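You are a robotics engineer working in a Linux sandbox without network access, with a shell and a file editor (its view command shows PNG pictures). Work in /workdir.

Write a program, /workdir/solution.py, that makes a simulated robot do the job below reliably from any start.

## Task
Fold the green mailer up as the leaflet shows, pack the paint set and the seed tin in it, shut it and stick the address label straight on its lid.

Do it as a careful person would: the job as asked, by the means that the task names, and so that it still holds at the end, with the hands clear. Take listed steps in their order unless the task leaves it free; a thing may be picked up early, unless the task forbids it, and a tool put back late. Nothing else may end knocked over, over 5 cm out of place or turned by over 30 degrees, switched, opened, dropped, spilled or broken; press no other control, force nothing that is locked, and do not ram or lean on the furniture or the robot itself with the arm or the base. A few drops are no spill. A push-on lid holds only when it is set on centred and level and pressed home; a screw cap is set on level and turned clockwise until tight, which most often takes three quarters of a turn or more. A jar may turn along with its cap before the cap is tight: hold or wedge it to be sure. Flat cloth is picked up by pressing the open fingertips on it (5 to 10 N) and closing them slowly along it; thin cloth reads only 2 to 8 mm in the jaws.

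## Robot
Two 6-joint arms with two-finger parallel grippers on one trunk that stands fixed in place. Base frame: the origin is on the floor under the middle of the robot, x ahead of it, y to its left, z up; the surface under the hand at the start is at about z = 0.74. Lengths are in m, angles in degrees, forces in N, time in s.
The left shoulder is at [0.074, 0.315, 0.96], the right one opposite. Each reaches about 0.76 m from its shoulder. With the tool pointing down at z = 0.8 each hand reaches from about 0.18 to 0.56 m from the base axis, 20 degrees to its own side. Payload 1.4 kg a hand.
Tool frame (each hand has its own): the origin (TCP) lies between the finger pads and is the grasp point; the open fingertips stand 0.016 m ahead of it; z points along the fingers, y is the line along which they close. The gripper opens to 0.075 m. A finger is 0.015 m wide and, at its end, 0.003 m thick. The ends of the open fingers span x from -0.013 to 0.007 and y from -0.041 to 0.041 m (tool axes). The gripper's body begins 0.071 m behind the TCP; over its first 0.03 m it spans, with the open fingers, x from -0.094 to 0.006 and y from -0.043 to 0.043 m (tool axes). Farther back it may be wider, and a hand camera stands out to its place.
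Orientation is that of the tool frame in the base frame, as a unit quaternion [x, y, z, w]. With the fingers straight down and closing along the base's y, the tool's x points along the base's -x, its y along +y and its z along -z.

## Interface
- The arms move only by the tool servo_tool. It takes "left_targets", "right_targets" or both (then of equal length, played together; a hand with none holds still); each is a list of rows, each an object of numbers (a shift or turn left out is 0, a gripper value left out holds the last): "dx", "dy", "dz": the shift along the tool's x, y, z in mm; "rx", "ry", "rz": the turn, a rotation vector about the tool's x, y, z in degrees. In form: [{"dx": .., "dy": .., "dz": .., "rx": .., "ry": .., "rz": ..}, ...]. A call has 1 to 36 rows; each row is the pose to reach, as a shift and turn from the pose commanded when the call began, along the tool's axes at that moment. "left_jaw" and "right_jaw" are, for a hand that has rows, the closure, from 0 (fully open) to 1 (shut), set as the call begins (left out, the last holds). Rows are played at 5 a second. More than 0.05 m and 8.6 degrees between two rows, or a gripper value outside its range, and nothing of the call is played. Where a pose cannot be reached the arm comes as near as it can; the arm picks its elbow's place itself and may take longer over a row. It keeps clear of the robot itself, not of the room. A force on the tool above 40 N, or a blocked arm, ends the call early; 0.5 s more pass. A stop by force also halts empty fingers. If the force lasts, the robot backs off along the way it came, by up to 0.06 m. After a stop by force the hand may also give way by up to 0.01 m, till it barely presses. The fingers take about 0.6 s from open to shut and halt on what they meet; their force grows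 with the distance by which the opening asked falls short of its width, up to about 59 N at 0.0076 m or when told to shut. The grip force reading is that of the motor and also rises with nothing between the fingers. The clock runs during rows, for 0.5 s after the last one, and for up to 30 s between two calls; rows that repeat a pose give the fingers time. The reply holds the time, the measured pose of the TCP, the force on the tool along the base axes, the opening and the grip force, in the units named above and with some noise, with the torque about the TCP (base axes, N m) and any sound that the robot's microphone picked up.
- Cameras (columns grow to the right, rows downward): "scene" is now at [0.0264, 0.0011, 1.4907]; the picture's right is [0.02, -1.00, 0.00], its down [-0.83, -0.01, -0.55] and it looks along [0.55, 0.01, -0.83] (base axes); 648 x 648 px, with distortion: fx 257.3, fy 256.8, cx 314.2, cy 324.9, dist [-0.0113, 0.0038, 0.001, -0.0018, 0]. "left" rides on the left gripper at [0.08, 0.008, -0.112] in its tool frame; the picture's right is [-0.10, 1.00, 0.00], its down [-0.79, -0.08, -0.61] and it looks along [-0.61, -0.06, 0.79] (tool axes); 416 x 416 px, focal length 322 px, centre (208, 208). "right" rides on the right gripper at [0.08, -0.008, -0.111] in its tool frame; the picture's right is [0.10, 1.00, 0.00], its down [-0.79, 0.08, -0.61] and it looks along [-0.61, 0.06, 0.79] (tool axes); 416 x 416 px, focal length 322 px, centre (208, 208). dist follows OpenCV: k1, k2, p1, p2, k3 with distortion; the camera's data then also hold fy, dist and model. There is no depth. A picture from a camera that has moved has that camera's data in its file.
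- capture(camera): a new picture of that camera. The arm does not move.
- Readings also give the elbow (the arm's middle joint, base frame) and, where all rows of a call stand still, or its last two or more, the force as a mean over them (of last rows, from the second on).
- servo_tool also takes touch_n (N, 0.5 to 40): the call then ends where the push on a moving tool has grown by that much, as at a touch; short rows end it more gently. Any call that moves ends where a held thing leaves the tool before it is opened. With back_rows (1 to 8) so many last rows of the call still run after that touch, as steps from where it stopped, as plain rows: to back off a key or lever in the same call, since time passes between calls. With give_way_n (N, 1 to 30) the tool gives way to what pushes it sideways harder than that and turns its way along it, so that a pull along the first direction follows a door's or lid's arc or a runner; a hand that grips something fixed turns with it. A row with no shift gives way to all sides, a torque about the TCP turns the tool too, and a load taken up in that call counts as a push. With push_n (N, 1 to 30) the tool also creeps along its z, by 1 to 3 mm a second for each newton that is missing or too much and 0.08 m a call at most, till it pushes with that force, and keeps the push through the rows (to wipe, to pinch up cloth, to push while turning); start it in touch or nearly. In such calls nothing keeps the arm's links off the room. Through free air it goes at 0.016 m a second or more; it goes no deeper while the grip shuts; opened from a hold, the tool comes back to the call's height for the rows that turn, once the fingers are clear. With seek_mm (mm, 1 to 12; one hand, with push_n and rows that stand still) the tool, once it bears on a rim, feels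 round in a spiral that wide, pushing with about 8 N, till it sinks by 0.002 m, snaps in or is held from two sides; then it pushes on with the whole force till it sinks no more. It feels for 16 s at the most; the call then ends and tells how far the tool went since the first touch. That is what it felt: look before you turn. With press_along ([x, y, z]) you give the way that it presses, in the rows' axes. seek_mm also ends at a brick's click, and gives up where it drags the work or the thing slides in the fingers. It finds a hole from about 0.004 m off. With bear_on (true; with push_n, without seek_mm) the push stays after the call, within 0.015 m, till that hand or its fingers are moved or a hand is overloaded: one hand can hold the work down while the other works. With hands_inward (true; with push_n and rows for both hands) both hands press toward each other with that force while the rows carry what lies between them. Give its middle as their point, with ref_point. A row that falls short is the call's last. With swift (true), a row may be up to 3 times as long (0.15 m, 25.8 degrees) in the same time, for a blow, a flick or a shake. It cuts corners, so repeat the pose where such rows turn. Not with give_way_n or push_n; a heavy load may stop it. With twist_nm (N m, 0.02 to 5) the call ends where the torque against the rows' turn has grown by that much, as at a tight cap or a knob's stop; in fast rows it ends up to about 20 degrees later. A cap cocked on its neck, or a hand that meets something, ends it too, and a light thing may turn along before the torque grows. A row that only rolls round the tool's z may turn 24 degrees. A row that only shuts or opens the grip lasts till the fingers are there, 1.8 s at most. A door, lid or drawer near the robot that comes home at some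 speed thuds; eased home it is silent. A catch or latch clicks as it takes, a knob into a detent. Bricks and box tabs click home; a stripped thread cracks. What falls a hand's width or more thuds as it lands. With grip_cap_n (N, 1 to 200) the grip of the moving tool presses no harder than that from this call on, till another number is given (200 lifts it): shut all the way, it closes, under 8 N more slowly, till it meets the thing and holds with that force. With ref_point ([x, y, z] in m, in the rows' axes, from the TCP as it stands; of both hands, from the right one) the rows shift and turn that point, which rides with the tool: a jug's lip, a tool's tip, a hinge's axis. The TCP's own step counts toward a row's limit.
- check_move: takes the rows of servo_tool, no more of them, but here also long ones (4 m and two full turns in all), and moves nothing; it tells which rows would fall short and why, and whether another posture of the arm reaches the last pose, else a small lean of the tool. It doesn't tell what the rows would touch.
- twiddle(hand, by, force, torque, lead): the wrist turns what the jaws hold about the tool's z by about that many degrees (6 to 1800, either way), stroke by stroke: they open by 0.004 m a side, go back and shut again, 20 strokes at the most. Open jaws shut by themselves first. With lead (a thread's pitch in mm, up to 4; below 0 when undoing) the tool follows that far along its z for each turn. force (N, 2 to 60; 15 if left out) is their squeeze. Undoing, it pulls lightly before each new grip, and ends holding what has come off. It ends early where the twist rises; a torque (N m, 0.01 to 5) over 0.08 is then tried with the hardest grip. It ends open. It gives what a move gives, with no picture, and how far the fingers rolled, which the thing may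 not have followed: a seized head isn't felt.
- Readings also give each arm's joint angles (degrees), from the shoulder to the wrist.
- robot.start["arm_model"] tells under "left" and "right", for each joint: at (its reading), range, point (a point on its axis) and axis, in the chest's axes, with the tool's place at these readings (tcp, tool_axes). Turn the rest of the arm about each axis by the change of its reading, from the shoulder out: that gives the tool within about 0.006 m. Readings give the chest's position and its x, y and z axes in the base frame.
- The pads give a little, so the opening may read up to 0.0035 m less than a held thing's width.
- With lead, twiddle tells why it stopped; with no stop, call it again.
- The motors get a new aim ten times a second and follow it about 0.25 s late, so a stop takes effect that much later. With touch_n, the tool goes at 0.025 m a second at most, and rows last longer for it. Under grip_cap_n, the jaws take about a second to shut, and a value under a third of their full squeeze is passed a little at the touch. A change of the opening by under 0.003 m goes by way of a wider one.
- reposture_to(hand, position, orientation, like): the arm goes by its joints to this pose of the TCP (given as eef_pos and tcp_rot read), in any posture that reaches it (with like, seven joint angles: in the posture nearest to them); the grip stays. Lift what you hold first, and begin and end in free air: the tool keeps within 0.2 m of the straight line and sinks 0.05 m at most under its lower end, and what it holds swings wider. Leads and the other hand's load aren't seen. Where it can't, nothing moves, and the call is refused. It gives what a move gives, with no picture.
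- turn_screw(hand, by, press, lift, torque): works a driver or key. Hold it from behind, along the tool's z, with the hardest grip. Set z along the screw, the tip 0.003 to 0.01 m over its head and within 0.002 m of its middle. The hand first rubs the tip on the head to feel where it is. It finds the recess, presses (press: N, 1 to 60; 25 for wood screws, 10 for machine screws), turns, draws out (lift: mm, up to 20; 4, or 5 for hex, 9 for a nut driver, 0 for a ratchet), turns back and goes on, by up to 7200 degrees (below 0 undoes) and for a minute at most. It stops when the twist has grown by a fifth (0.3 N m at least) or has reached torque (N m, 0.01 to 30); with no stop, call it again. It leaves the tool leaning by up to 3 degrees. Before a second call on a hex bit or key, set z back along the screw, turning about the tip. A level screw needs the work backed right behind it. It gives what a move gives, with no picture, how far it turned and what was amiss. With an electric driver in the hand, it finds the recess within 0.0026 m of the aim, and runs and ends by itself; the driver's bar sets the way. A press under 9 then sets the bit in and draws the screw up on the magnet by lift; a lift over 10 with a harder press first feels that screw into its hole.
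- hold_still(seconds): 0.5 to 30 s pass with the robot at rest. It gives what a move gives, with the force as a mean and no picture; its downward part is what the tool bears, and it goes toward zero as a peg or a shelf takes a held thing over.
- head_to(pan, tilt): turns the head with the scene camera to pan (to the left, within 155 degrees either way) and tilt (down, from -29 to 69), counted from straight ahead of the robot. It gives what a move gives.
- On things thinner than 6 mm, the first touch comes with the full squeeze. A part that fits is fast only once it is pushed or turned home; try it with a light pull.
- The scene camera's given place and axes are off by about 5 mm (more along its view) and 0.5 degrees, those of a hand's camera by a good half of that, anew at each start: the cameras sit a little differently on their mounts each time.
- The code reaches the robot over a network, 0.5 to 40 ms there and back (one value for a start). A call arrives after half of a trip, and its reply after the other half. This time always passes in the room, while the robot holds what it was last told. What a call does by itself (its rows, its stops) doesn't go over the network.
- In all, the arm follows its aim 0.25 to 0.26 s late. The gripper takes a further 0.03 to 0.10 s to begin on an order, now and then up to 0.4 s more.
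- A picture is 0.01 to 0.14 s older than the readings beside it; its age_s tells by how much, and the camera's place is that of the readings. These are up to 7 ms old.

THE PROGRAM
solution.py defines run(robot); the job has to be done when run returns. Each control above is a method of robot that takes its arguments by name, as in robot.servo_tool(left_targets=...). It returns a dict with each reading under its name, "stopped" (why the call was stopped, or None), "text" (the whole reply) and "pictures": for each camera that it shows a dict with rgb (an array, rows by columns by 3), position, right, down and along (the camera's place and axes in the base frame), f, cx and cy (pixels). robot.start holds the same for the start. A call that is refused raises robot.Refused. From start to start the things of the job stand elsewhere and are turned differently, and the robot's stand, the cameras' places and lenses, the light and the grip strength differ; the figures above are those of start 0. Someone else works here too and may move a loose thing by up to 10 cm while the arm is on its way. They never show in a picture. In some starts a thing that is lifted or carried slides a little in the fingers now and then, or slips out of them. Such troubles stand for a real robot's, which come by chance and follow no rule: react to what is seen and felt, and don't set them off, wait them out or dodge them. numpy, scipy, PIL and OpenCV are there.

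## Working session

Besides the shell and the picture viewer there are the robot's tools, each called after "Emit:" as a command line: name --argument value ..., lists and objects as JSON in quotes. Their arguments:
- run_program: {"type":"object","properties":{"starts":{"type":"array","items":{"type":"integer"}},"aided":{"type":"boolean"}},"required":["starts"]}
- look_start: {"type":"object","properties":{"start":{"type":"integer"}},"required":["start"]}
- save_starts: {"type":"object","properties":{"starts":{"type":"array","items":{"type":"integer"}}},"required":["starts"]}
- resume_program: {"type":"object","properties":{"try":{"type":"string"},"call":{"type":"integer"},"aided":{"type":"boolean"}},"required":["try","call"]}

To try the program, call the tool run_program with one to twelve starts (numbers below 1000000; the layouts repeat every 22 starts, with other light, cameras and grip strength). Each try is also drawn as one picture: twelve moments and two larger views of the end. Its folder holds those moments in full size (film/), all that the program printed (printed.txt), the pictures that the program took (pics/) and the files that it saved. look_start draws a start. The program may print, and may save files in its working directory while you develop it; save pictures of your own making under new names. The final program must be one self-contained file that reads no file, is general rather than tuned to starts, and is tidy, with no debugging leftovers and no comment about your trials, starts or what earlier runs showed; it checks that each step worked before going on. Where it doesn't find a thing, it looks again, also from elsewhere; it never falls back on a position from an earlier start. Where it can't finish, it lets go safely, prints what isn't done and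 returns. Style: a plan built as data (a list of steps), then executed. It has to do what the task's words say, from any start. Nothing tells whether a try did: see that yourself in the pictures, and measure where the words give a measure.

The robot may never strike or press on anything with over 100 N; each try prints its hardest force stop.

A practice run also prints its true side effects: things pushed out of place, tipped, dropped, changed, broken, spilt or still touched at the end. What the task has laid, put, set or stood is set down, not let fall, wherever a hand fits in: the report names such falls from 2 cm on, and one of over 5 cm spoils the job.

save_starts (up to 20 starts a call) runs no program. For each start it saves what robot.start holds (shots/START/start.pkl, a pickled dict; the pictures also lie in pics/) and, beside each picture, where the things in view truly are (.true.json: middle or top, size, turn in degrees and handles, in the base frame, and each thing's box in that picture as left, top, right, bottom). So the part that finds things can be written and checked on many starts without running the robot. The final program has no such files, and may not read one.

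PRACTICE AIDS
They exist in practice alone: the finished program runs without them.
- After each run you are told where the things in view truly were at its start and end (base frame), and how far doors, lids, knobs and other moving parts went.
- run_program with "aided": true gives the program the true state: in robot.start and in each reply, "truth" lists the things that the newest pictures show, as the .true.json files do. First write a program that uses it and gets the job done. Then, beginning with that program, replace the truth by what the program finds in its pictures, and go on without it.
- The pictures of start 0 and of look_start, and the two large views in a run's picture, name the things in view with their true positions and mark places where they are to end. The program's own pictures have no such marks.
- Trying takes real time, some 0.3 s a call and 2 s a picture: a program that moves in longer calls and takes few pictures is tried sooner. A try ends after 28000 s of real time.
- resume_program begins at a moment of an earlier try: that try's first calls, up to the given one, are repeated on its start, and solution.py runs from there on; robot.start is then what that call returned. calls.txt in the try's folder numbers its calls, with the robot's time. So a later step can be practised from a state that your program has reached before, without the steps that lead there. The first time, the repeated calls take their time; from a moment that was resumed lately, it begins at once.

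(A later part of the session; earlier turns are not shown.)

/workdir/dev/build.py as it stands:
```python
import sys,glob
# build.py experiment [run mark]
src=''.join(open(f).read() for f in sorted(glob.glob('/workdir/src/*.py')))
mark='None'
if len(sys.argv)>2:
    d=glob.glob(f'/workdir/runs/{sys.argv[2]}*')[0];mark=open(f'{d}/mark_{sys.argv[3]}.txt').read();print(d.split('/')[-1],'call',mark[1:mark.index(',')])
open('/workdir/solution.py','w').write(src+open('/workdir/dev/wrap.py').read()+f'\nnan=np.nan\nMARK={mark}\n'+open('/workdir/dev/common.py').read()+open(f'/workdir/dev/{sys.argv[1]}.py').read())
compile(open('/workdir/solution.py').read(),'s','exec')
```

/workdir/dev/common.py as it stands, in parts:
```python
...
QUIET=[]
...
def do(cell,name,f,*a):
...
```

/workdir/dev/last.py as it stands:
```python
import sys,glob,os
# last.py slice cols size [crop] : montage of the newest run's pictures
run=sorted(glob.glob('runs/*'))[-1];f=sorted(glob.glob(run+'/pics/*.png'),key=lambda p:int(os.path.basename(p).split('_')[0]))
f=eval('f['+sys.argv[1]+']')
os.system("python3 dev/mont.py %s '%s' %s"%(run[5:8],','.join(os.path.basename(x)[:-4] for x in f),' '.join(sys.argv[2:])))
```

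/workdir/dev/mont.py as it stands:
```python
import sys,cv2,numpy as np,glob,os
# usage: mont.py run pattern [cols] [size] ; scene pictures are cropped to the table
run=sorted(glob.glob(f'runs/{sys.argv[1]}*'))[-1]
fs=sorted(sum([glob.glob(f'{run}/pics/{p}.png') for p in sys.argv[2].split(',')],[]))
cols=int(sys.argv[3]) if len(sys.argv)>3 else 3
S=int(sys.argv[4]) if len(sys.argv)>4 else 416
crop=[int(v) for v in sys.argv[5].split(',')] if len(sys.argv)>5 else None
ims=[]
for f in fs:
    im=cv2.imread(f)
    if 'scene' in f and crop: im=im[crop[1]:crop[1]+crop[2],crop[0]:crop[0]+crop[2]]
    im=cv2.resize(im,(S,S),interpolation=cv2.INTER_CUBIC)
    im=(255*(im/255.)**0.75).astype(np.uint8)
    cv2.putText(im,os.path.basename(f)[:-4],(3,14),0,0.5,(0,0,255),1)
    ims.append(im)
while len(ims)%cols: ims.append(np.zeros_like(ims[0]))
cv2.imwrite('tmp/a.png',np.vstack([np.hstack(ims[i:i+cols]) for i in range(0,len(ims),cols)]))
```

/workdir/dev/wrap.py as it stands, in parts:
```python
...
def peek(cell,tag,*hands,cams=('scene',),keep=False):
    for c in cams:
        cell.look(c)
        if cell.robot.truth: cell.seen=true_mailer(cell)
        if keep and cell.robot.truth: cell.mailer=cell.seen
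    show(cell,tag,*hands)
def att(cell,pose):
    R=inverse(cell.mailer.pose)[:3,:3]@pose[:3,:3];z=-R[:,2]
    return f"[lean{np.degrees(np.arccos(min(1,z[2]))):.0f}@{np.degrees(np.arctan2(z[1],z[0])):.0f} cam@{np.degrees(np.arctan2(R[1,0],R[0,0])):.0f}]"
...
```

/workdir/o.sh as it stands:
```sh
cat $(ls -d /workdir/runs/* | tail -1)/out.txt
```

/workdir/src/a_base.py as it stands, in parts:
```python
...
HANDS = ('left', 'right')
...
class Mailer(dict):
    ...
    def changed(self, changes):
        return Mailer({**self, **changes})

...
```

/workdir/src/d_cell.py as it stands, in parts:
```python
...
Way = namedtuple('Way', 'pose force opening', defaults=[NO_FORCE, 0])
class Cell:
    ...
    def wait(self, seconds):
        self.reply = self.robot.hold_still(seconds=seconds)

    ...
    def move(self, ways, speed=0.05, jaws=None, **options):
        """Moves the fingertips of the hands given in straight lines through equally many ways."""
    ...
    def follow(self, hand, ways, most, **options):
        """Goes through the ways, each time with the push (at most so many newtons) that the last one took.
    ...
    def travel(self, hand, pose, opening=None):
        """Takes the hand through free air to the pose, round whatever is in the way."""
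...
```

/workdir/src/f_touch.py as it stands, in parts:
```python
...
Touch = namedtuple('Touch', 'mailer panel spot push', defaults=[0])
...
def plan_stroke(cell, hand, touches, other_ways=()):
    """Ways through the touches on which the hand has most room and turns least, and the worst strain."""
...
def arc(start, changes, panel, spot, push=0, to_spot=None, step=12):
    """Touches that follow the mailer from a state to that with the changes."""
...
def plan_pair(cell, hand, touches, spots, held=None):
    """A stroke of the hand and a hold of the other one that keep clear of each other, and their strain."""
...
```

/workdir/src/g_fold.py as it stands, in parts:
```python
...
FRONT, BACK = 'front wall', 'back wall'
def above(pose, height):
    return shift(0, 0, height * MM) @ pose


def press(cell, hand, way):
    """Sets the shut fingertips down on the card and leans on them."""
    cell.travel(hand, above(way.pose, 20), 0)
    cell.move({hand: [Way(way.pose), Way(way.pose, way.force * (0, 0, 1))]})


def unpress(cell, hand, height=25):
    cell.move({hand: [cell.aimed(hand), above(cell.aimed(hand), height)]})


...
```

```bash
cd /workdir && sh o.sh; python3 dev/last.py -8: 4 300
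```

```text
770 #543 a1 l[-202,4,7] e[9,-1,2] F[8.8,0.0,-0.6] w31 x=406 y=8 yaw=-97 F=69 B=66 lid=12 tuck=4 Lfe=75 Lbe=77 Lw=23 Rfe=78 Rbe=79
771 #546 a11 l[-198,4,18] e[7,-1,3] F[9.4,0.4,-0.1] w30 y=5 Lo=3 Lt=3 Li=2
772 #549 a19 l[-195,4,26] e[8,-1,1] F[9.2,-0.1,-0.5] w30 Lo=0 Lt=9 Li=9
772 #552 a24 l[-192,4,31] e[7,-1,-1] F[9.1,-0.1,-1.1] w30 Lt=12 Li=12
773 #555 a28 l[-191,4,36] e[6,-1,-1] F[9.2,-0.1,-1.8] w30 Lt=14
774 #558 a32 l[-188,4,40] e[5,-1,0] F[9.2,-0.0,-2.7] w30 Li=17
775 #561 a35 l[-186,4,42] e[5,-1,-2] F[9.1,-0.0,-2.8] w30 Li=21
775 #564 a39 l[-184,4,46] e[5,-1,0] F[9.1,0.0,-3.8] w30 Li=25
776 #567 a41 l[-182,4,47] e[4,-1,-1] F[8.9,-0.2,-4.0] w30 Li=27
777 #570 a47 l[-178,3,52] e[6,-1,2] F[8.9,0.2,-5.4] w30 Li=34
778 #573 a55 l[-170,3,58] e[10,-1,5] F[8.3,0.4,-6.8] w30 Lt=10 Li=48
792 #584 == pl tuck=0 Lo=-4 Lt=-0 Li=20
     misfit Lt+9 Li-5
816 #597 a1 r[203,1,10] e[-8,-2,5] F[-10.1,2.0,-4.6] w31 B=59 tuck=4 Lo=0 Li=15
817 #600 a7 r[202,2,17] e[-3,-1,1] F[-9.9,0.1,0.2] w31 
817 #603 a12 r[201,2,23] e[-3,-2,0] F[-9.9,0.3,-0.2] w31 Rt=6 Ri=6
818 #606 a17 r[200,2,27] e[-2,-2,0] F[-10.0,-0.4,-0.4] w31 Rt=8 Ri=8
819 #609 a20 r[199,2,31] e[-1,-2,-1] F[-10.2,-0.3,-0.8] w31 
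820 #612 a23 r[198,1,34] e[-1,-2,-1] F[-10.2,-0.5,-1.2] w31 Rt=11 Ri=11
820 #615 a25 r[197,2,36] e[-1,-2,-1] F[-10.2,-0.2,-1.7] w31 y=7
821 #618 a27 r[196,1,38] e[0,-2,-1] F[-10.2,-0.2,-2.2] w31 Rt=13 Ri=13
822 #621 a29 r[195,1,40] e[0,-2,0] F[-10.7,0.3,-3.1] w31 
823 #624 a32 r[193,1,42] e[0,-2,0] F[-10.7,0.5,-3.8] w31 Ri=16
823 #627 a32 r[193,1,42] e[1,-2,-2] F[-10.4,-0.4,-2.4] w31 
824 #630 a33 r[192,1,44] e[0,-2,0] F[-10.7,0.1,-3.6] w31 Ri=18
825 #633 a34 r[192,1,44] e[1,-2,-1] F[-10.6,-0.2,-3.2] w31 
826 #636 a35 r[191,1,45] e[1,-2,-1] F[-10.7,0.1,-3.6] w31 
826 #639 a36 r[190,1,46] e[0,-2,0] F[-11.1,0.3,-4.2] w31 Ri=21
827 #642 a39 r[189,1,49] e[0,-2,2] F[-11.5,1.3,-5.9] w31 Ri=24
828 #645 a42 r[177,1,51] e[-10,-2,2] F[-9.1,0.7,-4.6] w30 Rt=-2 Ri=6
829 #648 a56 r[138,0,61] e[-46,-3,10] F[-1.3,0.0,-1.2] w30 
848 #661 == pr Lo=-3 Li=20
     misfit Lt+9 Li-6 Rt+11 Ri-11
raise_side strain 0.09 hold [lean30@45 cam@28] [50.  0.] push [lean40@-162 cam@-74] [lean60@-167 cam@-76]
873 #672 f l[-237,-1,6] e[0,-1,-1] F[0.0,0.1,-0.1] w0 B=56 Lo=0
875 #675 f l[-214,0,7] e[-9,0,-1] F[2.9,0.8,-1.5] w0 
876 #678 f l[-156,3,29] e[-7,3,4] F[4.9,1.5,0.2] w0 y=5 Lo=25 Lt=2 Ri=-5
877 #681 f l[-143,4,49] e[-2,4,9] F[3.9,-0.5,-0.3] w0 Lo=45
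878 #684 f l[-126,4,61] e[1,4,9] F[2.6,-0.7,-0.4] w0 Lo=62
879 #687 f l[-109,4,68] e[3,4,8] F[1.5,-1.4,-1.4] w0 Lfe=84 Lbe=82 Lo=77
880 #690 f l[-93,4,69] e[1,4,7] F[1.2,-0.8,-1.4] w0 Lfe=92 Lbe=91 Lo=91 Rt=9
881 #693 f l[-78,4,67] e[-2,4,7] F[2.8,-0.8,-2.6] w0 F=66 Lfe=131 Lbe=114 Lo=103
900 #706 == raised Lfe=75 Lbe=77 Lo=47 Rt=-1 Ri=6
     misfit Lt+8 Li-5 Rt+10 Ri-13
side 0 0.011761633953283324 0.031230675617124018 [lean20@-120 cam@-88]
921 #715 f l[-181,0,68] e[2,1,1] F[-0.6,-0.7,0.5] w72 Ri=-8
923 #718 f l[-139,0,84] e[-1,1,-1] F[0.2,-0.4,-0.1] w72 Lfe=81 Lbe=79 Lo=72
924 #721 f l[-87,-1,74] e[-2,0,-2] F[1.1,-0.0,-1.0] w72 Lfe=100 Lbe=98 Lo=94 Lt=7 Li=33
925 #724 f l[-77,-1,65] e[1,0,-1] F[0.5,0.1,-2.4] w72 Lfe=106 Lbe=103 Lo=97 Lt=12 Li=44
927 #727 f l[-76,-1,56] e[0,0,0] F[-0.1,-0.0,-2.8] w68 Lfe=103 Lbe=101 Lt=15 Li=67
928 #730 f l[-80,-1,46] e[-4,0,-2] F[-0.1,0.2,-2.8] w65 Lfe=96 Lbe=95 Lo=93 Lt=12 Li=96
929 #733 f l[-82,0,43] e[-3,1,2] F[-0.3,1.1,-4.6] w54 Lfe=90 Lbe=90 Lo=90 Li=110
930 #736 f l[-79,2,45] e[1,2,9] F[-1.5,2.4,-7.9] w42 B=59
931 #739 f l[-77,1,45] e[8,2,13] F[0.1,3.5,-7.9] w37 Lt=16 Li=112
932 #742 f l[-78,2,46] e[15,3,16] F[-1.0,3.9,-8.1] w36 
[('main', 1350), ('unpress', 1072), ('move', 750), ('play', 714)] Trouble('right hand would fall short: row 7, 8, 9, 10 (row 7: the arm would meet the other arm; short by 0.008 m and 1.0 degrees; no clear posture reaches the last pose from here; it does with the tool turned by [2.0, 15.0, -2.0] degrees about the base axes)')
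```

View /workdir/tmp/a.png

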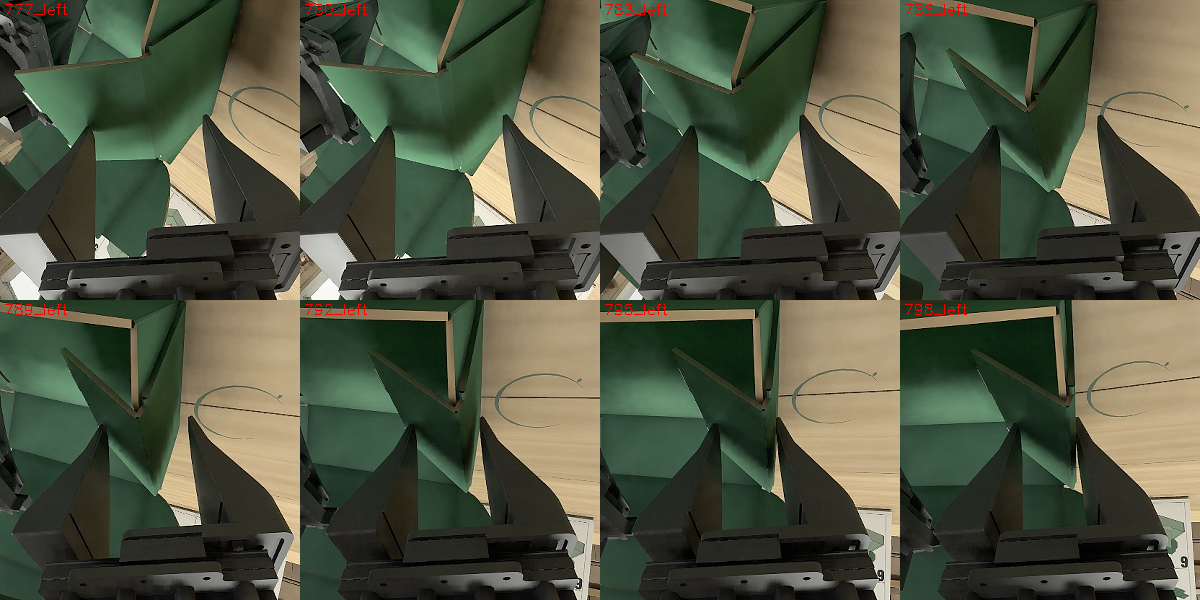

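```bash
cd /workdir && cat > dev/f8.py <<'E'
def main(cell):
    hand='left';x, mailer = -45, cell.mailer
    up = arc(mailer, {FRONT: 136}, FRONT, (x, -110, 0), (0.5, 4.5))
    more=[Touch(mailer.changed({FRONT:a}),FRONT,(x,-110,0),n) for a,n in ((141,8),(145,11),(149,14))]
    ways, hold, worst = plan_pair(cell, hand, [Touch(mailer, FRONT, (x, -112, 10))] + up+more, [(0, 35), (25, 30)])
    press(cell, 'right', hold);cell.travel(hand, ways[0].pose, 0)
    QUIET.append('f');cell.follow(hand, ways[1:-3], 6)
    for w in ways[-3:]:
        cell.move({hand:[Way(w.pose,w.force*(0.3,0.3,1.15))]});peek(cell,'p',hand,cams=[hand])
    cell.move({hand:[Way(w.pose,np.array([0,0,-9.]))]})
    unpress(cell,'right',30);cell.mailer=m=more[1].mailer
    W,c=plan_stroke(cell,'right',[Touch(m,FRONT,(60,-110,20)),Touch(m,FRONT,(60,-110,0),14)],[w]);print(c,att(cell,W[1].pose))
    press(cell,'right',Way(W[1].pose,np.array([0,0,-5.])))
    for n in (8,11,14,17,20):
        cell.move({h:[Way(above(p,-(n-8)*0.8),np.array([0,0,-n]))] for h,p in (('left',w.pose),('right',W[1].pose))});peek(cell,n,*HANDS,cams=HANDS)
    unpress(cell,'right',50)
    cell.move({hand:[Way(w.pose) for w in ways[::-1]]})
    do(cell,'after',lambda c:0)
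E
python3 dev/build.py f8 041 front; python3 dev/fake.py | grep -v ' #[0-9]* '|tail -5
```

```text
041_start16 call 362
   hold7 0.7 [lean20@-30 cam@17] J6:56 F#10:14 ap38 sag89
run strain 1.46 hold [lean20@-30 cam@17] [25. 30.] push [lean40@-144 cam@-35] [lean40@-126 cam@-31] [lean60@-129 cam@-34] [lean60@-141 cam@-48]
0.006030978016218883 [lean30@-90 cam@-13]
     misfit
 cpu 8
```

Emit:
resume_program --try "041_start16" --call 362 --aided true

```text
start 16: the program ran to its end; ended at 590 s after 72 calls; force stops 0; side effects: none; picture: runs/043_start16/film.png
truly, at the start (base frame, m): green mailer middle [0.44, 0.021, 0.741], turned -94.0 degrees; paint set middle [0.459, 0.448, 0.758], turned 6.0 degrees; green mailer inside top [0.444, 0.021, 0.743], turned -94.0 degrees; seed tin middle [0.468, 0.358, 0.758], turned 6.0 degrees; address label middle [0.467, -0.293, 0.815], turned -100.0 degrees; green mailer left front ear middle [0.36, 0.141, 0.741], turned to -0.0 degrees (shut 90.0, open 0.0); green mailer left wall top middle [0.45, 0.181, 0.741], turned to 0.0 degrees (shut 90.0, open 0.0); green mailer left inner wall middle [0.452, 0.215, 0.741], turned to 0.0 degrees (shut 90.0, open 0.0); green mailer left outer wall middle [0.447, 0.146, 0.741], turned to -0.0 degrees (shut 90.0, open 0.0); green mailer front wall middle [0.352, 0.026, 0.741], turned to 0.0 degrees (shut 90.0, open 0.0); green mailer left back ear middle [0.533, 0.13, 0.741], turned to 0.0 degrees (shut 90.0, open 0.0); label feeder middle [0.511, -0.301, 0.777], turned -100.0 degrees; gift board middle [0.464, 0.4, 0.744], turned 6.0 degrees; green mailer back wall middle [0.528, 0.016, 0.741], turned to -0.0 degrees (shut 90.0, open 0.0); green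 mailer right inner wall middle [0.428, -0.173, 0.741], turned to 0.0 degrees (shut 90.0, open 0.0); green mailer right front ear middle [0.346, -0.088, 0.741], turned to -0.0 degrees (shut 90.0, open 0.0)
truly, at the end (base frame, m): green mailer middle [0.443, -0.005, 0.741], turned -103.0 degrees; paint set middle [0.459, 0.448, 0.758], turned 6.0 degrees; green mailer inside top [0.447, -0.006, 0.743], turned -103.0 degrees; seed tin middle [0.468, 0.358, 0.758], turned 6.0 degrees; address label middle [0.467, -0.293, 0.815], turned -100.0 degrees; green mailer right lid wing middle [0.492, -0.125, 0.857], turned to 0.1 degrees (shut 90.0, open 0.0); green mailer right front ear middle [0.357, -0.103, 0.771], turned to -6.7 degrees (shut 90.0, open 0.0); green mailer tuck flap middle [0.518, -0.023, 0.94], turned to 0.1 degrees (shut 90.0, open 0.0); green mailer left front ear middle [0.412, 0.12, 0.771], turned to -2.2 degrees (shut 90.0, open 0.0); green mailer left lid wing middle [0.531, 0.08, 0.857], turned to 24.4 degrees (shut 90.0, open 0.0); green mailer right inner wall middle [0.398, -0.194, 0.742], turned to 0.3 degrees (shut 90.0, open 0.0); green mailer right wall top middle [0.406, -0.161, 0.742], turned to -0.4 degrees (shut 90.0, open 0.0); green mailer right back ear middle [0.48, -0.132, 0.77], turned to -1.0 degrees (shut 90.0, open 0.0); green mailer right outer wall middle [0.414, -0.127, 0.742], turned to 0.1 degrees (shut 90.0, open 0.0); green mailer lid middle [0.516, -0.023, 0.857], turned to 15.0 degrees (shut 90.0, open 0.0); green mailer left inner wall middle [0.488, 0.183, 0.742], turned to -0.2 degrees (shut 90.0, open 0.0)
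truly, parts that move: green mailer left front ear turns from 90 (shut) to 0 (open) degrees: -0 at the start, -15.5 to -0 on the way, -2.2 at the end; green mailer left wall top turns from 90 (shut) to 0 (open) degrees: 0 at the start, 0 to 0.3 on the way, -0 at the end; green mailer left inner wall turns from 90 (shut) to 0 (open) degrees: 0 at the start, -0.2 to 0 on the way, -0.2 at the end; green mailer left outer wall turns from 90 (shut) to 0 (open) degrees: -0 at the start, -0 to 0.8 on the way, 0.1 at the end; green mailer front wall turns from 90 (shut) to 0 (open) degrees: 0 at the start, 0 to 144.7 on the way, 85.8 at the end; green mailer left back ear turns from 90 (shut) to 0 (open) degrees: 0 at the start, -9.7 to 0 on the way, -0.9 at the end; green mailer back wall turns from 90 (shut) to 0 (open) degrees: -0 at the start, -0 to 142 on the way, 73.9 at the end; green mailer right inner wall turns from 90 (shut) to 0 (open) degrees: 0 at the start, 0 to 0.8 on the way, 0.3 at the end
```

```bash
cd /workdir && sh o.sh
```

```text
   hold7 0.7 [lean20@-30 cam@17] J6:56 F#10:14 ap38 sag89
run strain 1.46 hold [lean20@-30 cam@17] [25. 30.] push [lean40@-144 cam@-35] [lean40@-126 cam@-31] [lean60@-129 cam@-34] [lean60@-141 cam@-48]
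553 #387 p l[-48,-24,34] e[-3,-5,-6] F[1.6,2.8,-8.0] w0 x=407 y=10 yaw=-97 F=140 B=75 lid=15 tuck=4 Lfe=-11 Lw=24 Rfe=-11
554 #390 p l[-49,-23,30] e[-4,-6,-7] F[2.0,3.6,-11.4] w0 F=143 Lfe=-16 Rfe=-18
555 #393 p l[-50,-20,29] e[-5,-6,-6] F[2.8,3.4,-15.9] w0 x=410 yaw=-99 Lfe=-11
0.006030978016218883 [lean30@-90 cam@-13]
565 #405 8 l[-47,-21,31] e[-2,-7,-4] F[1.8,1.1,-8.9] w0 r[60,-17,33] e[-1,-2,-2] F[0.1,0.3,-8.7] w0 lid=13 Rfe=-14
566 #409 11 l[-48,-21,28] e[-3,-7,-4] F[1.8,0.9,-12.2] w0 r[60,-19,31] e[-1,-4,-2] F[0.1,1.0,-12.5] w0 
567 #413 14 l[-49,-22,27] e[-4,-8,-3] F[2.9,1.4,-15.9] w0 r[61,-20,28] e[0,-5,-2] F[0.1,1.1,-16.1] w0 Rfe=-16
568 #417 17 l[-49,-22,25] e[-4,-8,-3] F[2.6,1.2,-19.1] w0 r[61,-20,27] e[0,-5,-1] F[-0.0,1.5,-19.9] w0 
568 #421 20 l[-49,-23,20] e[-4,-9,-6] F[2.4,0.7,-22.1] w0 r[61,-22,25] e[1,-7,-1] F[-0.0,1.8,-23.6] w0 Rfe=-18
590 #434 == after x=435 y=0 yaw=-103 F=86 tuck=0 Lfe=-2 Lbe=-3 Rfe=-7
     misfit tuck+4
```

```bash
cd /workdir && cat > dev/f8.py <<'E'
def main(cell):
    hand='left';x, mailer = -30, cell.mailer
    up = arc(mailer, {FRONT: 136}, FRONT, (x, -110, 0), (0.5, 4.5))
    more=[Touch(mailer.changed({FRONT:a}),FRONT,(x,-110,0),n) for a,n in ((140,7),(143,12))]
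    ways, hold, worst = plan_pair(cell, hand, [Touch(mailer, FRONT, (x, -112, 10))] + up+more, [(20, 35), (35, 30)])
    press(cell, 'right', hold);cell.travel(hand, ways[0].pose, 0)
    for n,w in ((-1,0),(-1,0),(-1,25),(None,0),(None,0),(None,25),(None,30)):
        cell.move({hand:ways[1:n]});peek(cell,f'in {n} {w}',hand,cams=[hand])
        if w: cell.wait(w)
        cell.move({hand:[Way(v.pose,v.force*0.5) for v in ways[-3::-1]]});peek(cell,'out',cams=[hand])
    cell.wait(30);peek(cell,'later',cams=[hand])
E
python3 dev/build.py f8 041 front
```

```text
041_start16 call 362
```

Emit:
resume_program --try "041_start16" --call 362 --aided true

```text
start 16: the program ran to its end; ended at 718 s after 55 calls; force stops 0; side effects: kit box is still touched; picture: runs/044_start16/film.png
truly, at the start (base frame, m): green mailer middle [0.44, 0.021, 0.741], turned -94.0 degrees; paint set middle [0.459, 0.448, 0.758], turned 6.0 degrees; green mailer inside top [0.444, 0.021, 0.743], turned -94.0 degrees; seed tin middle [0.468, 0.358, 0.758], turned 6.0 degrees; address label middle [0.467, -0.293, 0.815], turned -100.0 degrees; green mailer left front ear middle [0.36, 0.141, 0.741], turned to -0.0 degrees (shut 90.0, open 0.0); green mailer left wall top middle [0.45, 0.181, 0.741], turned to 0.0 degrees (shut 90.0, open 0.0); green mailer left inner wall middle [0.452, 0.215, 0.741], turned to 0.0 degrees (shut 90.0, open 0.0); green mailer left outer wall middle [0.447, 0.146, 0.741], turned to -0.0 degrees (shut 90.0, open 0.0); green mailer front wall middle [0.352, 0.026, 0.741], turned to 0.0 degrees (shut 90.0, open 0.0); green mailer left back ear middle [0.533, 0.13, 0.741], turned to 0.0 degrees (shut 90.0, open 0.0); label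 feeder middle [0.511, -0.301, 0.777], turned -100.0 degrees; gift board middle [0.464, 0.4, 0.744], turned 6.0 degrees; green mailer back wall middle [0.528, 0.016, 0.741], turned to -0.0 degrees (shut 90.0, open 0.0); green mailer right inner wall middle [0.428, -0.173, 0.741], turned to 0.0 degrees (shut 90.0, open 0.0); green mailer right front ear middle [0.346, -0.088, 0.741], turned to -0.0 degrees (shut 90.0, open 0.0)
truly, at the end (base frame, m): green mailer middle [0.419, 0.004, 0.741], turned -99.0 degrees; green mailer inside top [0.423, 0.003, 0.743], turned -99.0 degrees; seed tin middle [0.468, 0.358, 0.758], turned 6.0 degrees; green mailer back wall middle [0.483, -0.006, 0.772], turned to 75.1 degrees (shut 90.0, open 0.0); green mailer front wall middle [0.361, 0.013, 0.773], turned to 85.8 degrees (shut 90.0, open 0.0); green mailer right back ear middle [0.465, -0.12, 0.771], turned to -0.9 degrees (shut 90.0, open 0.0); green mailer right outer wall middle [0.399, -0.12, 0.742], turned to 0.7 degrees (shut 90.0, open 0.0); green mailer left front ear middle [0.376, 0.127, 0.771], turned to -7.0 degrees (shut 90.0, open 0.0); green mailer lid middle [0.491, -0.007, 0.857], turned to 15.1 degrees (shut 90.0, open 0.0); green mailer right front ear middle [0.339, -0.1, 0.771], turned to -9.5 degrees (shut 90.0, open 0.0); green mailer right wall top middle [0.394, -0.154, 0.742], turned to -0.5 degrees (shut 90.0, open 0.0); green mailer right lid wing middle [0.474, -0.111, 0.858], turned to 0.1 degrees (shut 90.0, open 0.0); green mailer left outer wall middle [0.438, 0.127, 0.742], turned to 0.1 degrees (shut 90.0, open 0.0); green mailer right inner wall middle [0.389, -0.188, 0.743], turned to 0.4 degrees (shut 90.0, open 0.0); green mailer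 left back ear middle [0.501, 0.107, 0.771], turned to -0.9 degrees (shut 90.0, open 0.0); green mailer left wall top middle [0.444, 0.162, 0.742], turned to 0.2 degrees (shut 90.0, open 0.0)
truly, parts that move: green mailer left front ear turns from 90 (shut) to 0 (open) degrees: -0 at the start, -17.8 to -0 on the way, -7 at the end; green mailer left wall top turns from 90 (shut) to 0 (open) degrees: 0 at the start, 0 to 0.2 on the way, 0.2 at the end; green mailer left inner wall turns from 90 (shut) to 0 (open) degrees: 0 at the start, 0 to 0 on the way, -0 at the end; green mailer left outer wall turns from 90 (shut) to 0 (open) degrees: -0 at the start, -0 to 0.1 on the way, 0.1 at the end; green mailer front wall turns from 90 (shut) to 0 (open) degrees: 0 at the start, 0 to 144.3 on the way, 85.8 at the end; green mailer left back ear turns from 90 (shut) to 0 (open) degrees: 0 at the start, -1 to 0 on the way, -0.9 at the end; green mailer back wall turns from 90 (shut) to 0 (open) degrees: -0 at the start, -0 to 75.3 on the way, 75.1 at the end; green mailer right inner wall turns from 90 (shut) to 0 (open) degrees: 0 at the start, 0 to 0.5 on the way, 0.4 at the end
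```

```bash
cd /workdir && sh o.sh
```

```text
   hold7 0.8 [lean20@-30 cam@17] J6:55 F#10:14 ap34 sag88
run strain 1.42 hold [lean20@-30 cam@17] [35. 30.] push [lean40@-144 cam@-47] [lean50@-135 cam@-45] [lean60@-129 cam@-34]
549 #373 in -1 0 l[-34,-19,38] e[-4,0,-3] F[0.1,4.0,-5.1] w0 x=407 y=10 yaw=-97 F=140 B=75 lid=15 tuck=4 Lfe=-11 Lw=23 Rfe=-11
553 #376 out F=77 Lfe=-1 Rfe=-1
557 #379 in -1 0 l[-34,-19,37] e[-4,1,-4] F[-0.3,3.4,-4.5] w0 F=141 Lfe=-12 Rfe=-12
561 #382 out F=80 Lfe=-1 Rfe=-1
565 #385 in -1 25 l[-34,-19,37] e[-4,1,-4] F[-0.2,3.6,-4.7] w0 F=141 Lfe=-12 Rfe=-12
595 #389 out F=84 Lfe=-1 Lbe=-4 Rfe=-1
599 #392 in None 0 l[-36,-15,34] e[-6,2,-5] F[-0.2,6.6,-9.2] w0 F=144 Lfe=-16 Lbe=-1 Rfe=-20
604 #395 out F=85 Lfe=-3 Lbe=-4 Rfe=-6
608 #398 in None 0 l[-37,-14,34] e[-7,3,-5] F[-0.2,6.2,-8.7] w0 x=409 F=144 Lfe=-17 Lbe=-1 Rfe=-21
613 #401 out F=85 Lfe=-4 Lbe=-4 Rfe=-7
618 #404 in None 25 l[-36,-14,34] e[-6,4,-5] F[-0.4,6.1,-8.9] w0 F=144 Lfe=-16 Lbe=-1 Rfe=-20
648 #408 out yaw=-99 F=86 Lfe=-6 Lbe=-4 Rfe=-9
652 #411 in None 30 l[-37,-13,34] e[-6,5,-5] F[-1.0,5.5,-8.4] w0 F=144 Lfe=-17 Lbe=-1 Rfe=-21
687 #415 out x=411 F=86 Lfe=-7 Lbe=-4 Rfe=-10
718 #417 later 
```

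```bash
cd /workdir && ls && wc -l src/*.py dev/*.py && cat src/a_base.py
```

```text
dev
o.sh
pics
runs
shots
solution.py
src
start0
tmp
tools_montage.py
   297 src/a_base.py
   285 src/b_sight.py
   235 src/d_cell.py
    49 src/e_survey.py
   187 src/f_touch.py
   161 src/g_fold.py
     8 dev/build.py
    10 dev/cam.py
    22 dev/common.py
    23 dev/e1.py
    13 dev/e2.py
    21 dev/e3.py
    24 dev/e4.py
    22 dev/e5.py
    32 dev/e6.py
    18 dev/e7.py
    22 dev/e8.py
    35 dev/e9.py
    12 dev/ed.py
    10 dev/f1.py
    21 dev/f2.py
    14 dev/f3.py
    28 dev/f4.py
    22 dev/f5.py
    19 dev/f6.py
    11 dev/f7.py
    11 dev/f8.py
    24 dev/fake.py
    40 dev/flat.py
    44 dev/flat2.py
    39 dev/g7.py
     5 dev/last.py
    80 dev/lib0.py
   139 dev/lib1.py
    93 dev/model.py
    17 dev/mont.py
    17 dev/reach.py
    23 dev/t1.py
    13 dev/t10.py
    16 dev/t11.py
    29 dev/t2.py
    26 dev/t3.py
    15 dev/t4.py
     9 dev/t5.py
    38 dev/t6.py
    32 dev/t7.py
    13 dev/t8.py
     9 dev/t9.py
    26 dev/vis.py
   105 dev/wrap.py
    53 dev/x16.py
  2517 total
"""Folds the green mailer, packs the paint set and the seed tin, shuts the lid and labels it.

Lengths are in m and poses are 4 x 4 matrices in the base frame, unless a name or a comment says
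otherwise. Places on the mailer are in mm: x to its right, y towards its lid, z up from the table.
"""
import re
from collections import namedtuple
from functools import cached_property, partial

import cv2
import numpy as np
from scipy.ndimage import map_coordinates
from scipy.spatial.transform import Rotation

TABLE = 0.74
HANDS = ('left', 'right')
OTHER = {'left': 'right', 'right': 'left'}
SIDE = {'left': -1, 'right': 1}          # along the mailer's x
MM = 0.001
RANDOM = np.random.default_rng(0)


class Trouble(Exception):
    """A step did not go as planned."""


# ------------------------------------------------------------------------------------- geometry

def unit(v):
    v = np.asarray(v, float)
    return v / np.maximum(np.linalg.norm(v, axis=-1, keepdims=True), 1e-12)


def cos_sin(degrees):
    return np.cos(np.radians(degrees)), np.sin(np.radians(degrees))


def wrap(degrees, period=360):
    return (degrees + period / 2) % period - period / 2


def shift(*xyz):
    xyz = np.asarray(xyz[0] if len(xyz) == 1 else xyz, float)
    pose = np.tile(np.eye(4), xyz.shape[:-1] + (1, 1))
    pose[..., :3, 3] = xyz
    return pose


def turn(axis, degrees):
    i, j = {'x': (1, 2), 'y': (2, 0), 'z': (0, 1)}[axis]
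    c, s = cos_sin(degrees)
    pose = np.tile(np.eye(4), np.shape(c) + (1, 1))
    pose[..., i, i], pose[..., i, j], pose[..., j, i], pose[..., j, j] = c, -s, s, c
    return pose


def rigid(move, rotation_vector):
    pose = shift(move)
    pose[:3, :3] = cv2.Rodrigues(np.radians(np.asarray(rotation_vector, float)))[0]
    return pose


def rotation_vector(pose):
    return Rotation.from_matrix(pose[..., :3, :3]).as_rotvec(degrees=True)


def inverse(pose):
    return np.linalg.inv(pose)


def apply(pose, points):
    points = np.asarray(points, float)
    if points.ndim == 1:
        return pose[..., :3, :3] @ points + pose[..., :3, 3]
    return points @ np.swapaxes(pose[..., :3, :3], -1, -2) + pose[..., None, :3, 3]


def between(a, b, share, pivot=(0, 0, 0)):
    """Poses on the way from a to b, with the pivot (given in their frame) on a straight line."""
    share = np.asarray(share, float)[:, None]
    poses = shift(apply(a, pivot) * (1 - share) + apply(b, pivot) * share)
    poses[:, :3, :3] = a[:3, :3] @ Rotation.from_rotvec(
        share * rotation_vector(inverse(a) @ b), degrees=True).as_matrix()
    return poses @ shift(-np.asarray(pivot, float))


def yaw_of(pose):
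    return np.degrees(np.arctan2(pose[1, 0], pose[0, 0]))


class Block(namedtuple('Block', 'pose size')):
    def distance(self, points):
        beyond = np.abs(apply(inverse(self.pose), points)) - np.asarray(self.size) / 2
        return np.linalg.norm(np.maximum(beyond, 0), axis=-1) + np.minimum(beyond.max(-1), 0)


# ----------------------------------------------------------------------------------------- arms

class Arm:
    """Kinematics and shape of one arm. Joint angles are in degrees and alike for both arms.

    `error` holds what the motors' readings miss: 6 joint offsets, the shift (mm) and tilt of the
    arm's foot, the shift (mm) and turn of the hand's camera, and 4 joints' sag per N m."""

    AXES = (2, 1, 1, 1, 0, 2)
    LOW = np.array([-140, -80, 22, -85, -85, -114])
    HIGH = np.array([140, 112, 170, 85, 85, 114])
    STIFFNESS = np.radians([80, 80, 80, 10, 10, 10])        # N m a degree, of the motors
    GIVE = np.array([0.15, 0.06, 0.07, 0.5, 0.6, 0.5])      # degrees an N m, beyond the motors
    FRICTION = np.array([0.13, 0.38, 0.22, 0.15, 0.12, 0.15])   # degrees by which a joint lags
    SPREAD = np.array([2.5] * 6 + [10, 10, 5, 0.7, 0.7] + [2.5] * 3 + [0.5] * 3 + [0.1, 0.1, 0.3, 0.3])
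    # Balls (x, y, z, radius in mm, tool frame) that fill one shut finger and the gripper's body.
    FINGER = np.array([(0, 1.5, 12, 3), (-3, 2, 3, 5), (-8, 2.5, -9, 7), (-14, 4, -24, 10),
                       (-8, 6, -46, 8), (-30, 6, -42, 11), (-52, 6, -52, 10)])
    BODY = np.array([(x, y, -82, 14) for x in (-6, -82) for y in (-32, -11, 11, 32)] +
                    [(-44, -18, -85, 27), (-44, 18, -85, 27), (-44, 0, -125, 34), (15, 0, -121, 9),
                     (40, 0, -121, 9), (62, 0, -121, 10), (87, 0, -121, 23), (-44, 0, -166, 36)])

    def __init__(self, hand):
        self.foot = shift(0.06, -0.3 * SIDE[hand], 0.96)
        self.error = np.zeros(len(self.SPREAD))

    def links(self, q):
        q = np.moveaxis(np.asarray(q, float), -1, 0)
        frames = [self.foot @ turn('z', q[0])]
        frames.append(frames[-1] @ shift(0.02, 0, 0) @ turn('y', q[1]))
        frames.append(frames[-1] @ shift(0, 0, 0.264) @ turn('y', q[2]))
        frames.append(frames[-1] @ shift(-0.06, 0, 0.245) @ turn('y', q[3]))
        frames.append(frames[-1] @ shift(0, 0, 0.074) @ turn('x', q[4]))
        frames.append(frames[-1] @ turn('z', q[5]))
        frames.append(frames[-1] @ shift(0.044, 0, 0.1663))
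        return frames

    def read_pose(self, q):
        return self.links(q)[-1]

    def read_joints(self, pose):
        """Joint angles at which the motors read this pose; NaN where it is too far away."""
        wrist = apply(pose, (-0.044, 0, -0.1663)) - self.foot[:3, 3]
        swing = np.degrees(np.arctan2(wrist[..., 1], wrist[..., 0]))
        m = turn('z', -swing) @ pose
        pitch = np.arctan2(m[..., 0, 2], m[..., 2, 2]) % (2 * np.pi)
        out = np.hypot(wrist[..., 0], wrist[..., 1]) - 0.02 - 0.074 * np.sin(pitch)
        up = wrist[..., 2] - 0.074 * np.cos(pitch)
        upper, fore = 0.264, np.hypot(0.06, 0.245)
        with np.errstate(invalid='ignore'):
            bend = np.arccos((out ** 2 + up ** 2 - upper ** 2 - fore ** 2) / (2 * upper * fore))
        shoulder = np.arctan2(out, up) - np.arctan2(fore * np.sin(bend), upper + fore * np.cos(bend))
        elbow = bend + np.arctan2(0.06, 0.245)
        rest = (shoulder, elbow, pitch - shoulder - elbow, -np.arcsin(np.clip(m[..., 1, 2], -1, 1)),
                np.arctan2(m[..., 1, 0], m[..., 1, 1]))
        return np.stack([swing] + [np.degrees(a) for a in rest], -1)

    @staticmethod
    def levers(frames, point):
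        """Torque on each joint for a unit force at the point: (..., 6, 3)."""
        return np.stack([np.cross(f[..., :3, axis], point - f[..., :3, 3])
                         for f, axis in zip(frames, Arm.AXES)], -2)

    def joint_error(self, q, error):
        frames = self.links(q)
        weight = -self.levers(frames, apply(frames[5], (0, 0, 0.04)))[..., 2] * [0, 22, 18, 11, 9, 0]
        return error[:6] + weight * (self.GIVE + np.r_[0, error[17:21], 0])

    def foot_error(self, error):
        return self.foot @ rigid(error[6:9] * MM, [*error[9:11], 0]) @ inverse(self.foot)

    def pose(self, q, error=None):
        """Where the tool truly is when the motors read q."""
        error = self.error if error is None else error
        return self.foot_error(error) @ self.read_pose(q + self.joint_error(q, error))

    def joints(self, pose):
        q = self.read_joints(inverse(self.foot_error(self.error)) @ pose)
        return q - self.joint_error(q, self.error)

    def slack(self, q):
        """Degrees to the nearest end of a joint's range."""
        return np.nan_to_num(np.minimum(q - self.LOW, self.HIGH - q).min(-1), nan=-90)

    def lead(self, q, force):
        """How far the command must lie beyond q for the fingertips to push with this force."""
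        frames = self.links(q)
        torque = (self.levers(frames, apply(frames[-1], (0, 0, 0.012))) * np.asarray(force)[..., None, :]).sum(-1)
        return torque * (1 / self.STIFFNESS + self.GIVE)

    def push(self, q, command):
        """The force with which the fingertips push, from how far the joints trail their command."""
        frames = self.links(q)
        weight = 1 / np.array([0.4, 0.6, 0.6, 0.07, 0.07, 0.07])
        levers = self.levers(frames, apply(frames[-1], (0, 0, 0.012)))
        return np.linalg.lstsq(levers * weight[:, None], (command - q) * self.STIFFNESS * weight, rcond=None)[0]

    def haste(self, q, step):
        """The force that the motors would read if their aim jumped by this step."""
        frames = self.links(q)
        axes = [frame[:3, axis] for frame, axis in zip(frames, self.AXES)]
        return np.linalg.norm(np.linalg.solve(np.c_[self.levers(frames, frames[-1][:3, 3]), axes],
                                              step * self.STIFFNESS)[:3])

    def balls(self, q, opening):
        """Centres and radii of balls that fill the arm: fingers in pairs from their tips, then the rest."""
        frames = self.links(q + self.joint_error(q, self.error))
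        finger = self.FINGER + [0, opening / 2, 0, 0]
        hand = np.vstack([np.stack([finger, finger * [1, -1, 1, 1]], 1).reshape(-1, 4), self.BODY]) * MM
        wrist = np.array([(0.04, 0, 0.074, 0.034), (-0.03, 0, 0.045, 0.026), (0, 0, 0, 0.048)])
        fore = np.array([(-0.06, 0, z, 0.038) for z in (0.2, 0.15, 0.1, 0.05)] + [(0, 0, 0, 0.055)])
        parts = ((frames[6], hand), (frames[3], wrist), (frames[2], fore))
        foot = self.foot_error(self.error)
        return (np.concatenate([apply(foot @ f, b[:, :3]) for f, b in parts], -2),
                np.concatenate([b[:, 3] for _, b in parts]))


# --------------------------------------------------------------------------------------- mailer

CARD = 2.8
Panel = namedtuple('Panel', 'parent hinge outline sides')


def make_panels():
    """Each panel's parent, hinge frame (x along the crease, y into the panel) and flat outline."""
    def both(half):
        return half + [(-x, y) for x, y in half[::-1]]

    ear = [(90, 58.7), (137, 58.7), (142.2, 63), (142.2, 102.5), (118, 115.7), (90, 117.4)]
    wing = [(82, 122), (100, 127.5), (113, 136.7), (126, 151.5), (136, 169.5), (136, 204), (82, 223)]
    rows = [('base', None, 0, 0, 0, both([(93.1, -56.5), (93.1, 56.5)])),
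            ('front wall', 'base', 0, -56.5, 180, both([(90, -119.5), (90, -56.5)])),
            ('back wall', 'base', 0, 56.5, 0, both([(90, 56.5), (90, 119.6)])),
            ('lid', 'back wall', 0, 119.6, 0, both([(82, 119.6), (82, 229)])),
            ('tuck flap', 'lid', 0, 229, 0, both([(77, 229), (77, 268), (71, 280), (59, 285.3)]))]
    for side, s in SIDE.items():
        for name, parent, x, y, outline in (
                ('front ear', 'front wall', 90, -88, [(x, -y) for x, y in ear]),
                ('back ear', 'back wall', 90, 88, ear),
                ('outer wall', 'base', 93.1, 0, [(93.1, -57.7), (156.4, -57.7), (156.4, 57.7), (93.1, 57.7)]),
                ('wall top', side + ' outer wall', 156.4, 0, [(156.4, -53.4), (163, -53.3), (163, 53.3), (156.4, 53.4)]),
                ('inner wall', side + ' wall top', 163, 0, [(163, -53.3), (225.6, -51.3), (225.6, 51.3), (163, 53.3)]),
                ('lid wing', 'lid', 82, 187, wing)):
            rows.append((f'{side} {name}', parent, s * x, y, -90 * s, [(s * x, y) for x, y in outline]))
    panels = {}
    for name, parent, x, y, heading, outline in rows:
        hinge = shift(x * MM, y * MM, CARD / 2 * MM) @ turn('z', heading)
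        corners = apply(inverse(hinge), np.c_[outline, np.full(len(outline), CARD / 2)] * MM)
        if cv2.contourArea(corners[:, :2].astype(np.float32), True) < 0:
            corners = corners[::-1]
        normals = np.cross(unit(np.roll(corners, -1, 0) - corners), (0, 0, 1))
        panels[name] = Panel(parent, hinge, corners, np.resize(np.c_[normals, (corners * normals).sum(1)], (8, 4)))
    return panels


PANELS = make_panels()
STEP_TO = {name: inverse(PANELS[p.parent].hinge) @ p.hinge for name, p in PANELS.items() if p.parent}


class Mailer(dict):
    """The mailer's state: 'x', 'y' (mm, base frame), 'yaw', each crease's angle by its panel, and
    'rear', the angle by which its base stands up from the front crease."""

    def __missing__(self, key):
        return 0.0

    def changed(self, changes):
        return Mailer({**self, **changes})

    @property
    def pose(self):
        return shift(self['x'] * MM, self['y'] * MM, TABLE) @ turn('z', self['yaw'])

    def at(self, *xyz):
        """The mailer's frame, moved to a place given in mm."""
        return self.pose @ shift(np.array(xyz, float) * MM)

    def frames(self):
        """Each panel's frame: x along its crease, y towards its far edge, z out of its inner face."""
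        pivot = PANELS['front wall'].hinge
        frames = {'base': self.pose @ pivot @ turn('x', -self['rear']) @ inverse(pivot) @ PANELS['base'].hinge}
        for (name, step), fold in zip(STEP_TO.items(), turn('x', [self[name] for name in STEP_TO])):
            frames[name] = frames[PANELS[name].parent] @ step @ fold
        return frames

    def stack(self):
        return np.array(list(self.frames().values()))

    def distance(self, points, skip=()):
        nearest = np.full(points.shape[:-1], np.inf)
        for name, frame in self.frames().items():
            if name not in skip:
                local = apply(inverse(frame), points)
                nearest = np.minimum(nearest, np.hypot(np.maximum(outside(name, local), 0), local[..., 2]))
        return nearest - CARD / 2 * MM


def outside(name, local):
    """How far points, given in a panel's frame, lie beyond its outline."""
    sides = PANELS[name].sides
    return (local @ sides[:, :3].T - sides[:, 3]).max(-1)
```

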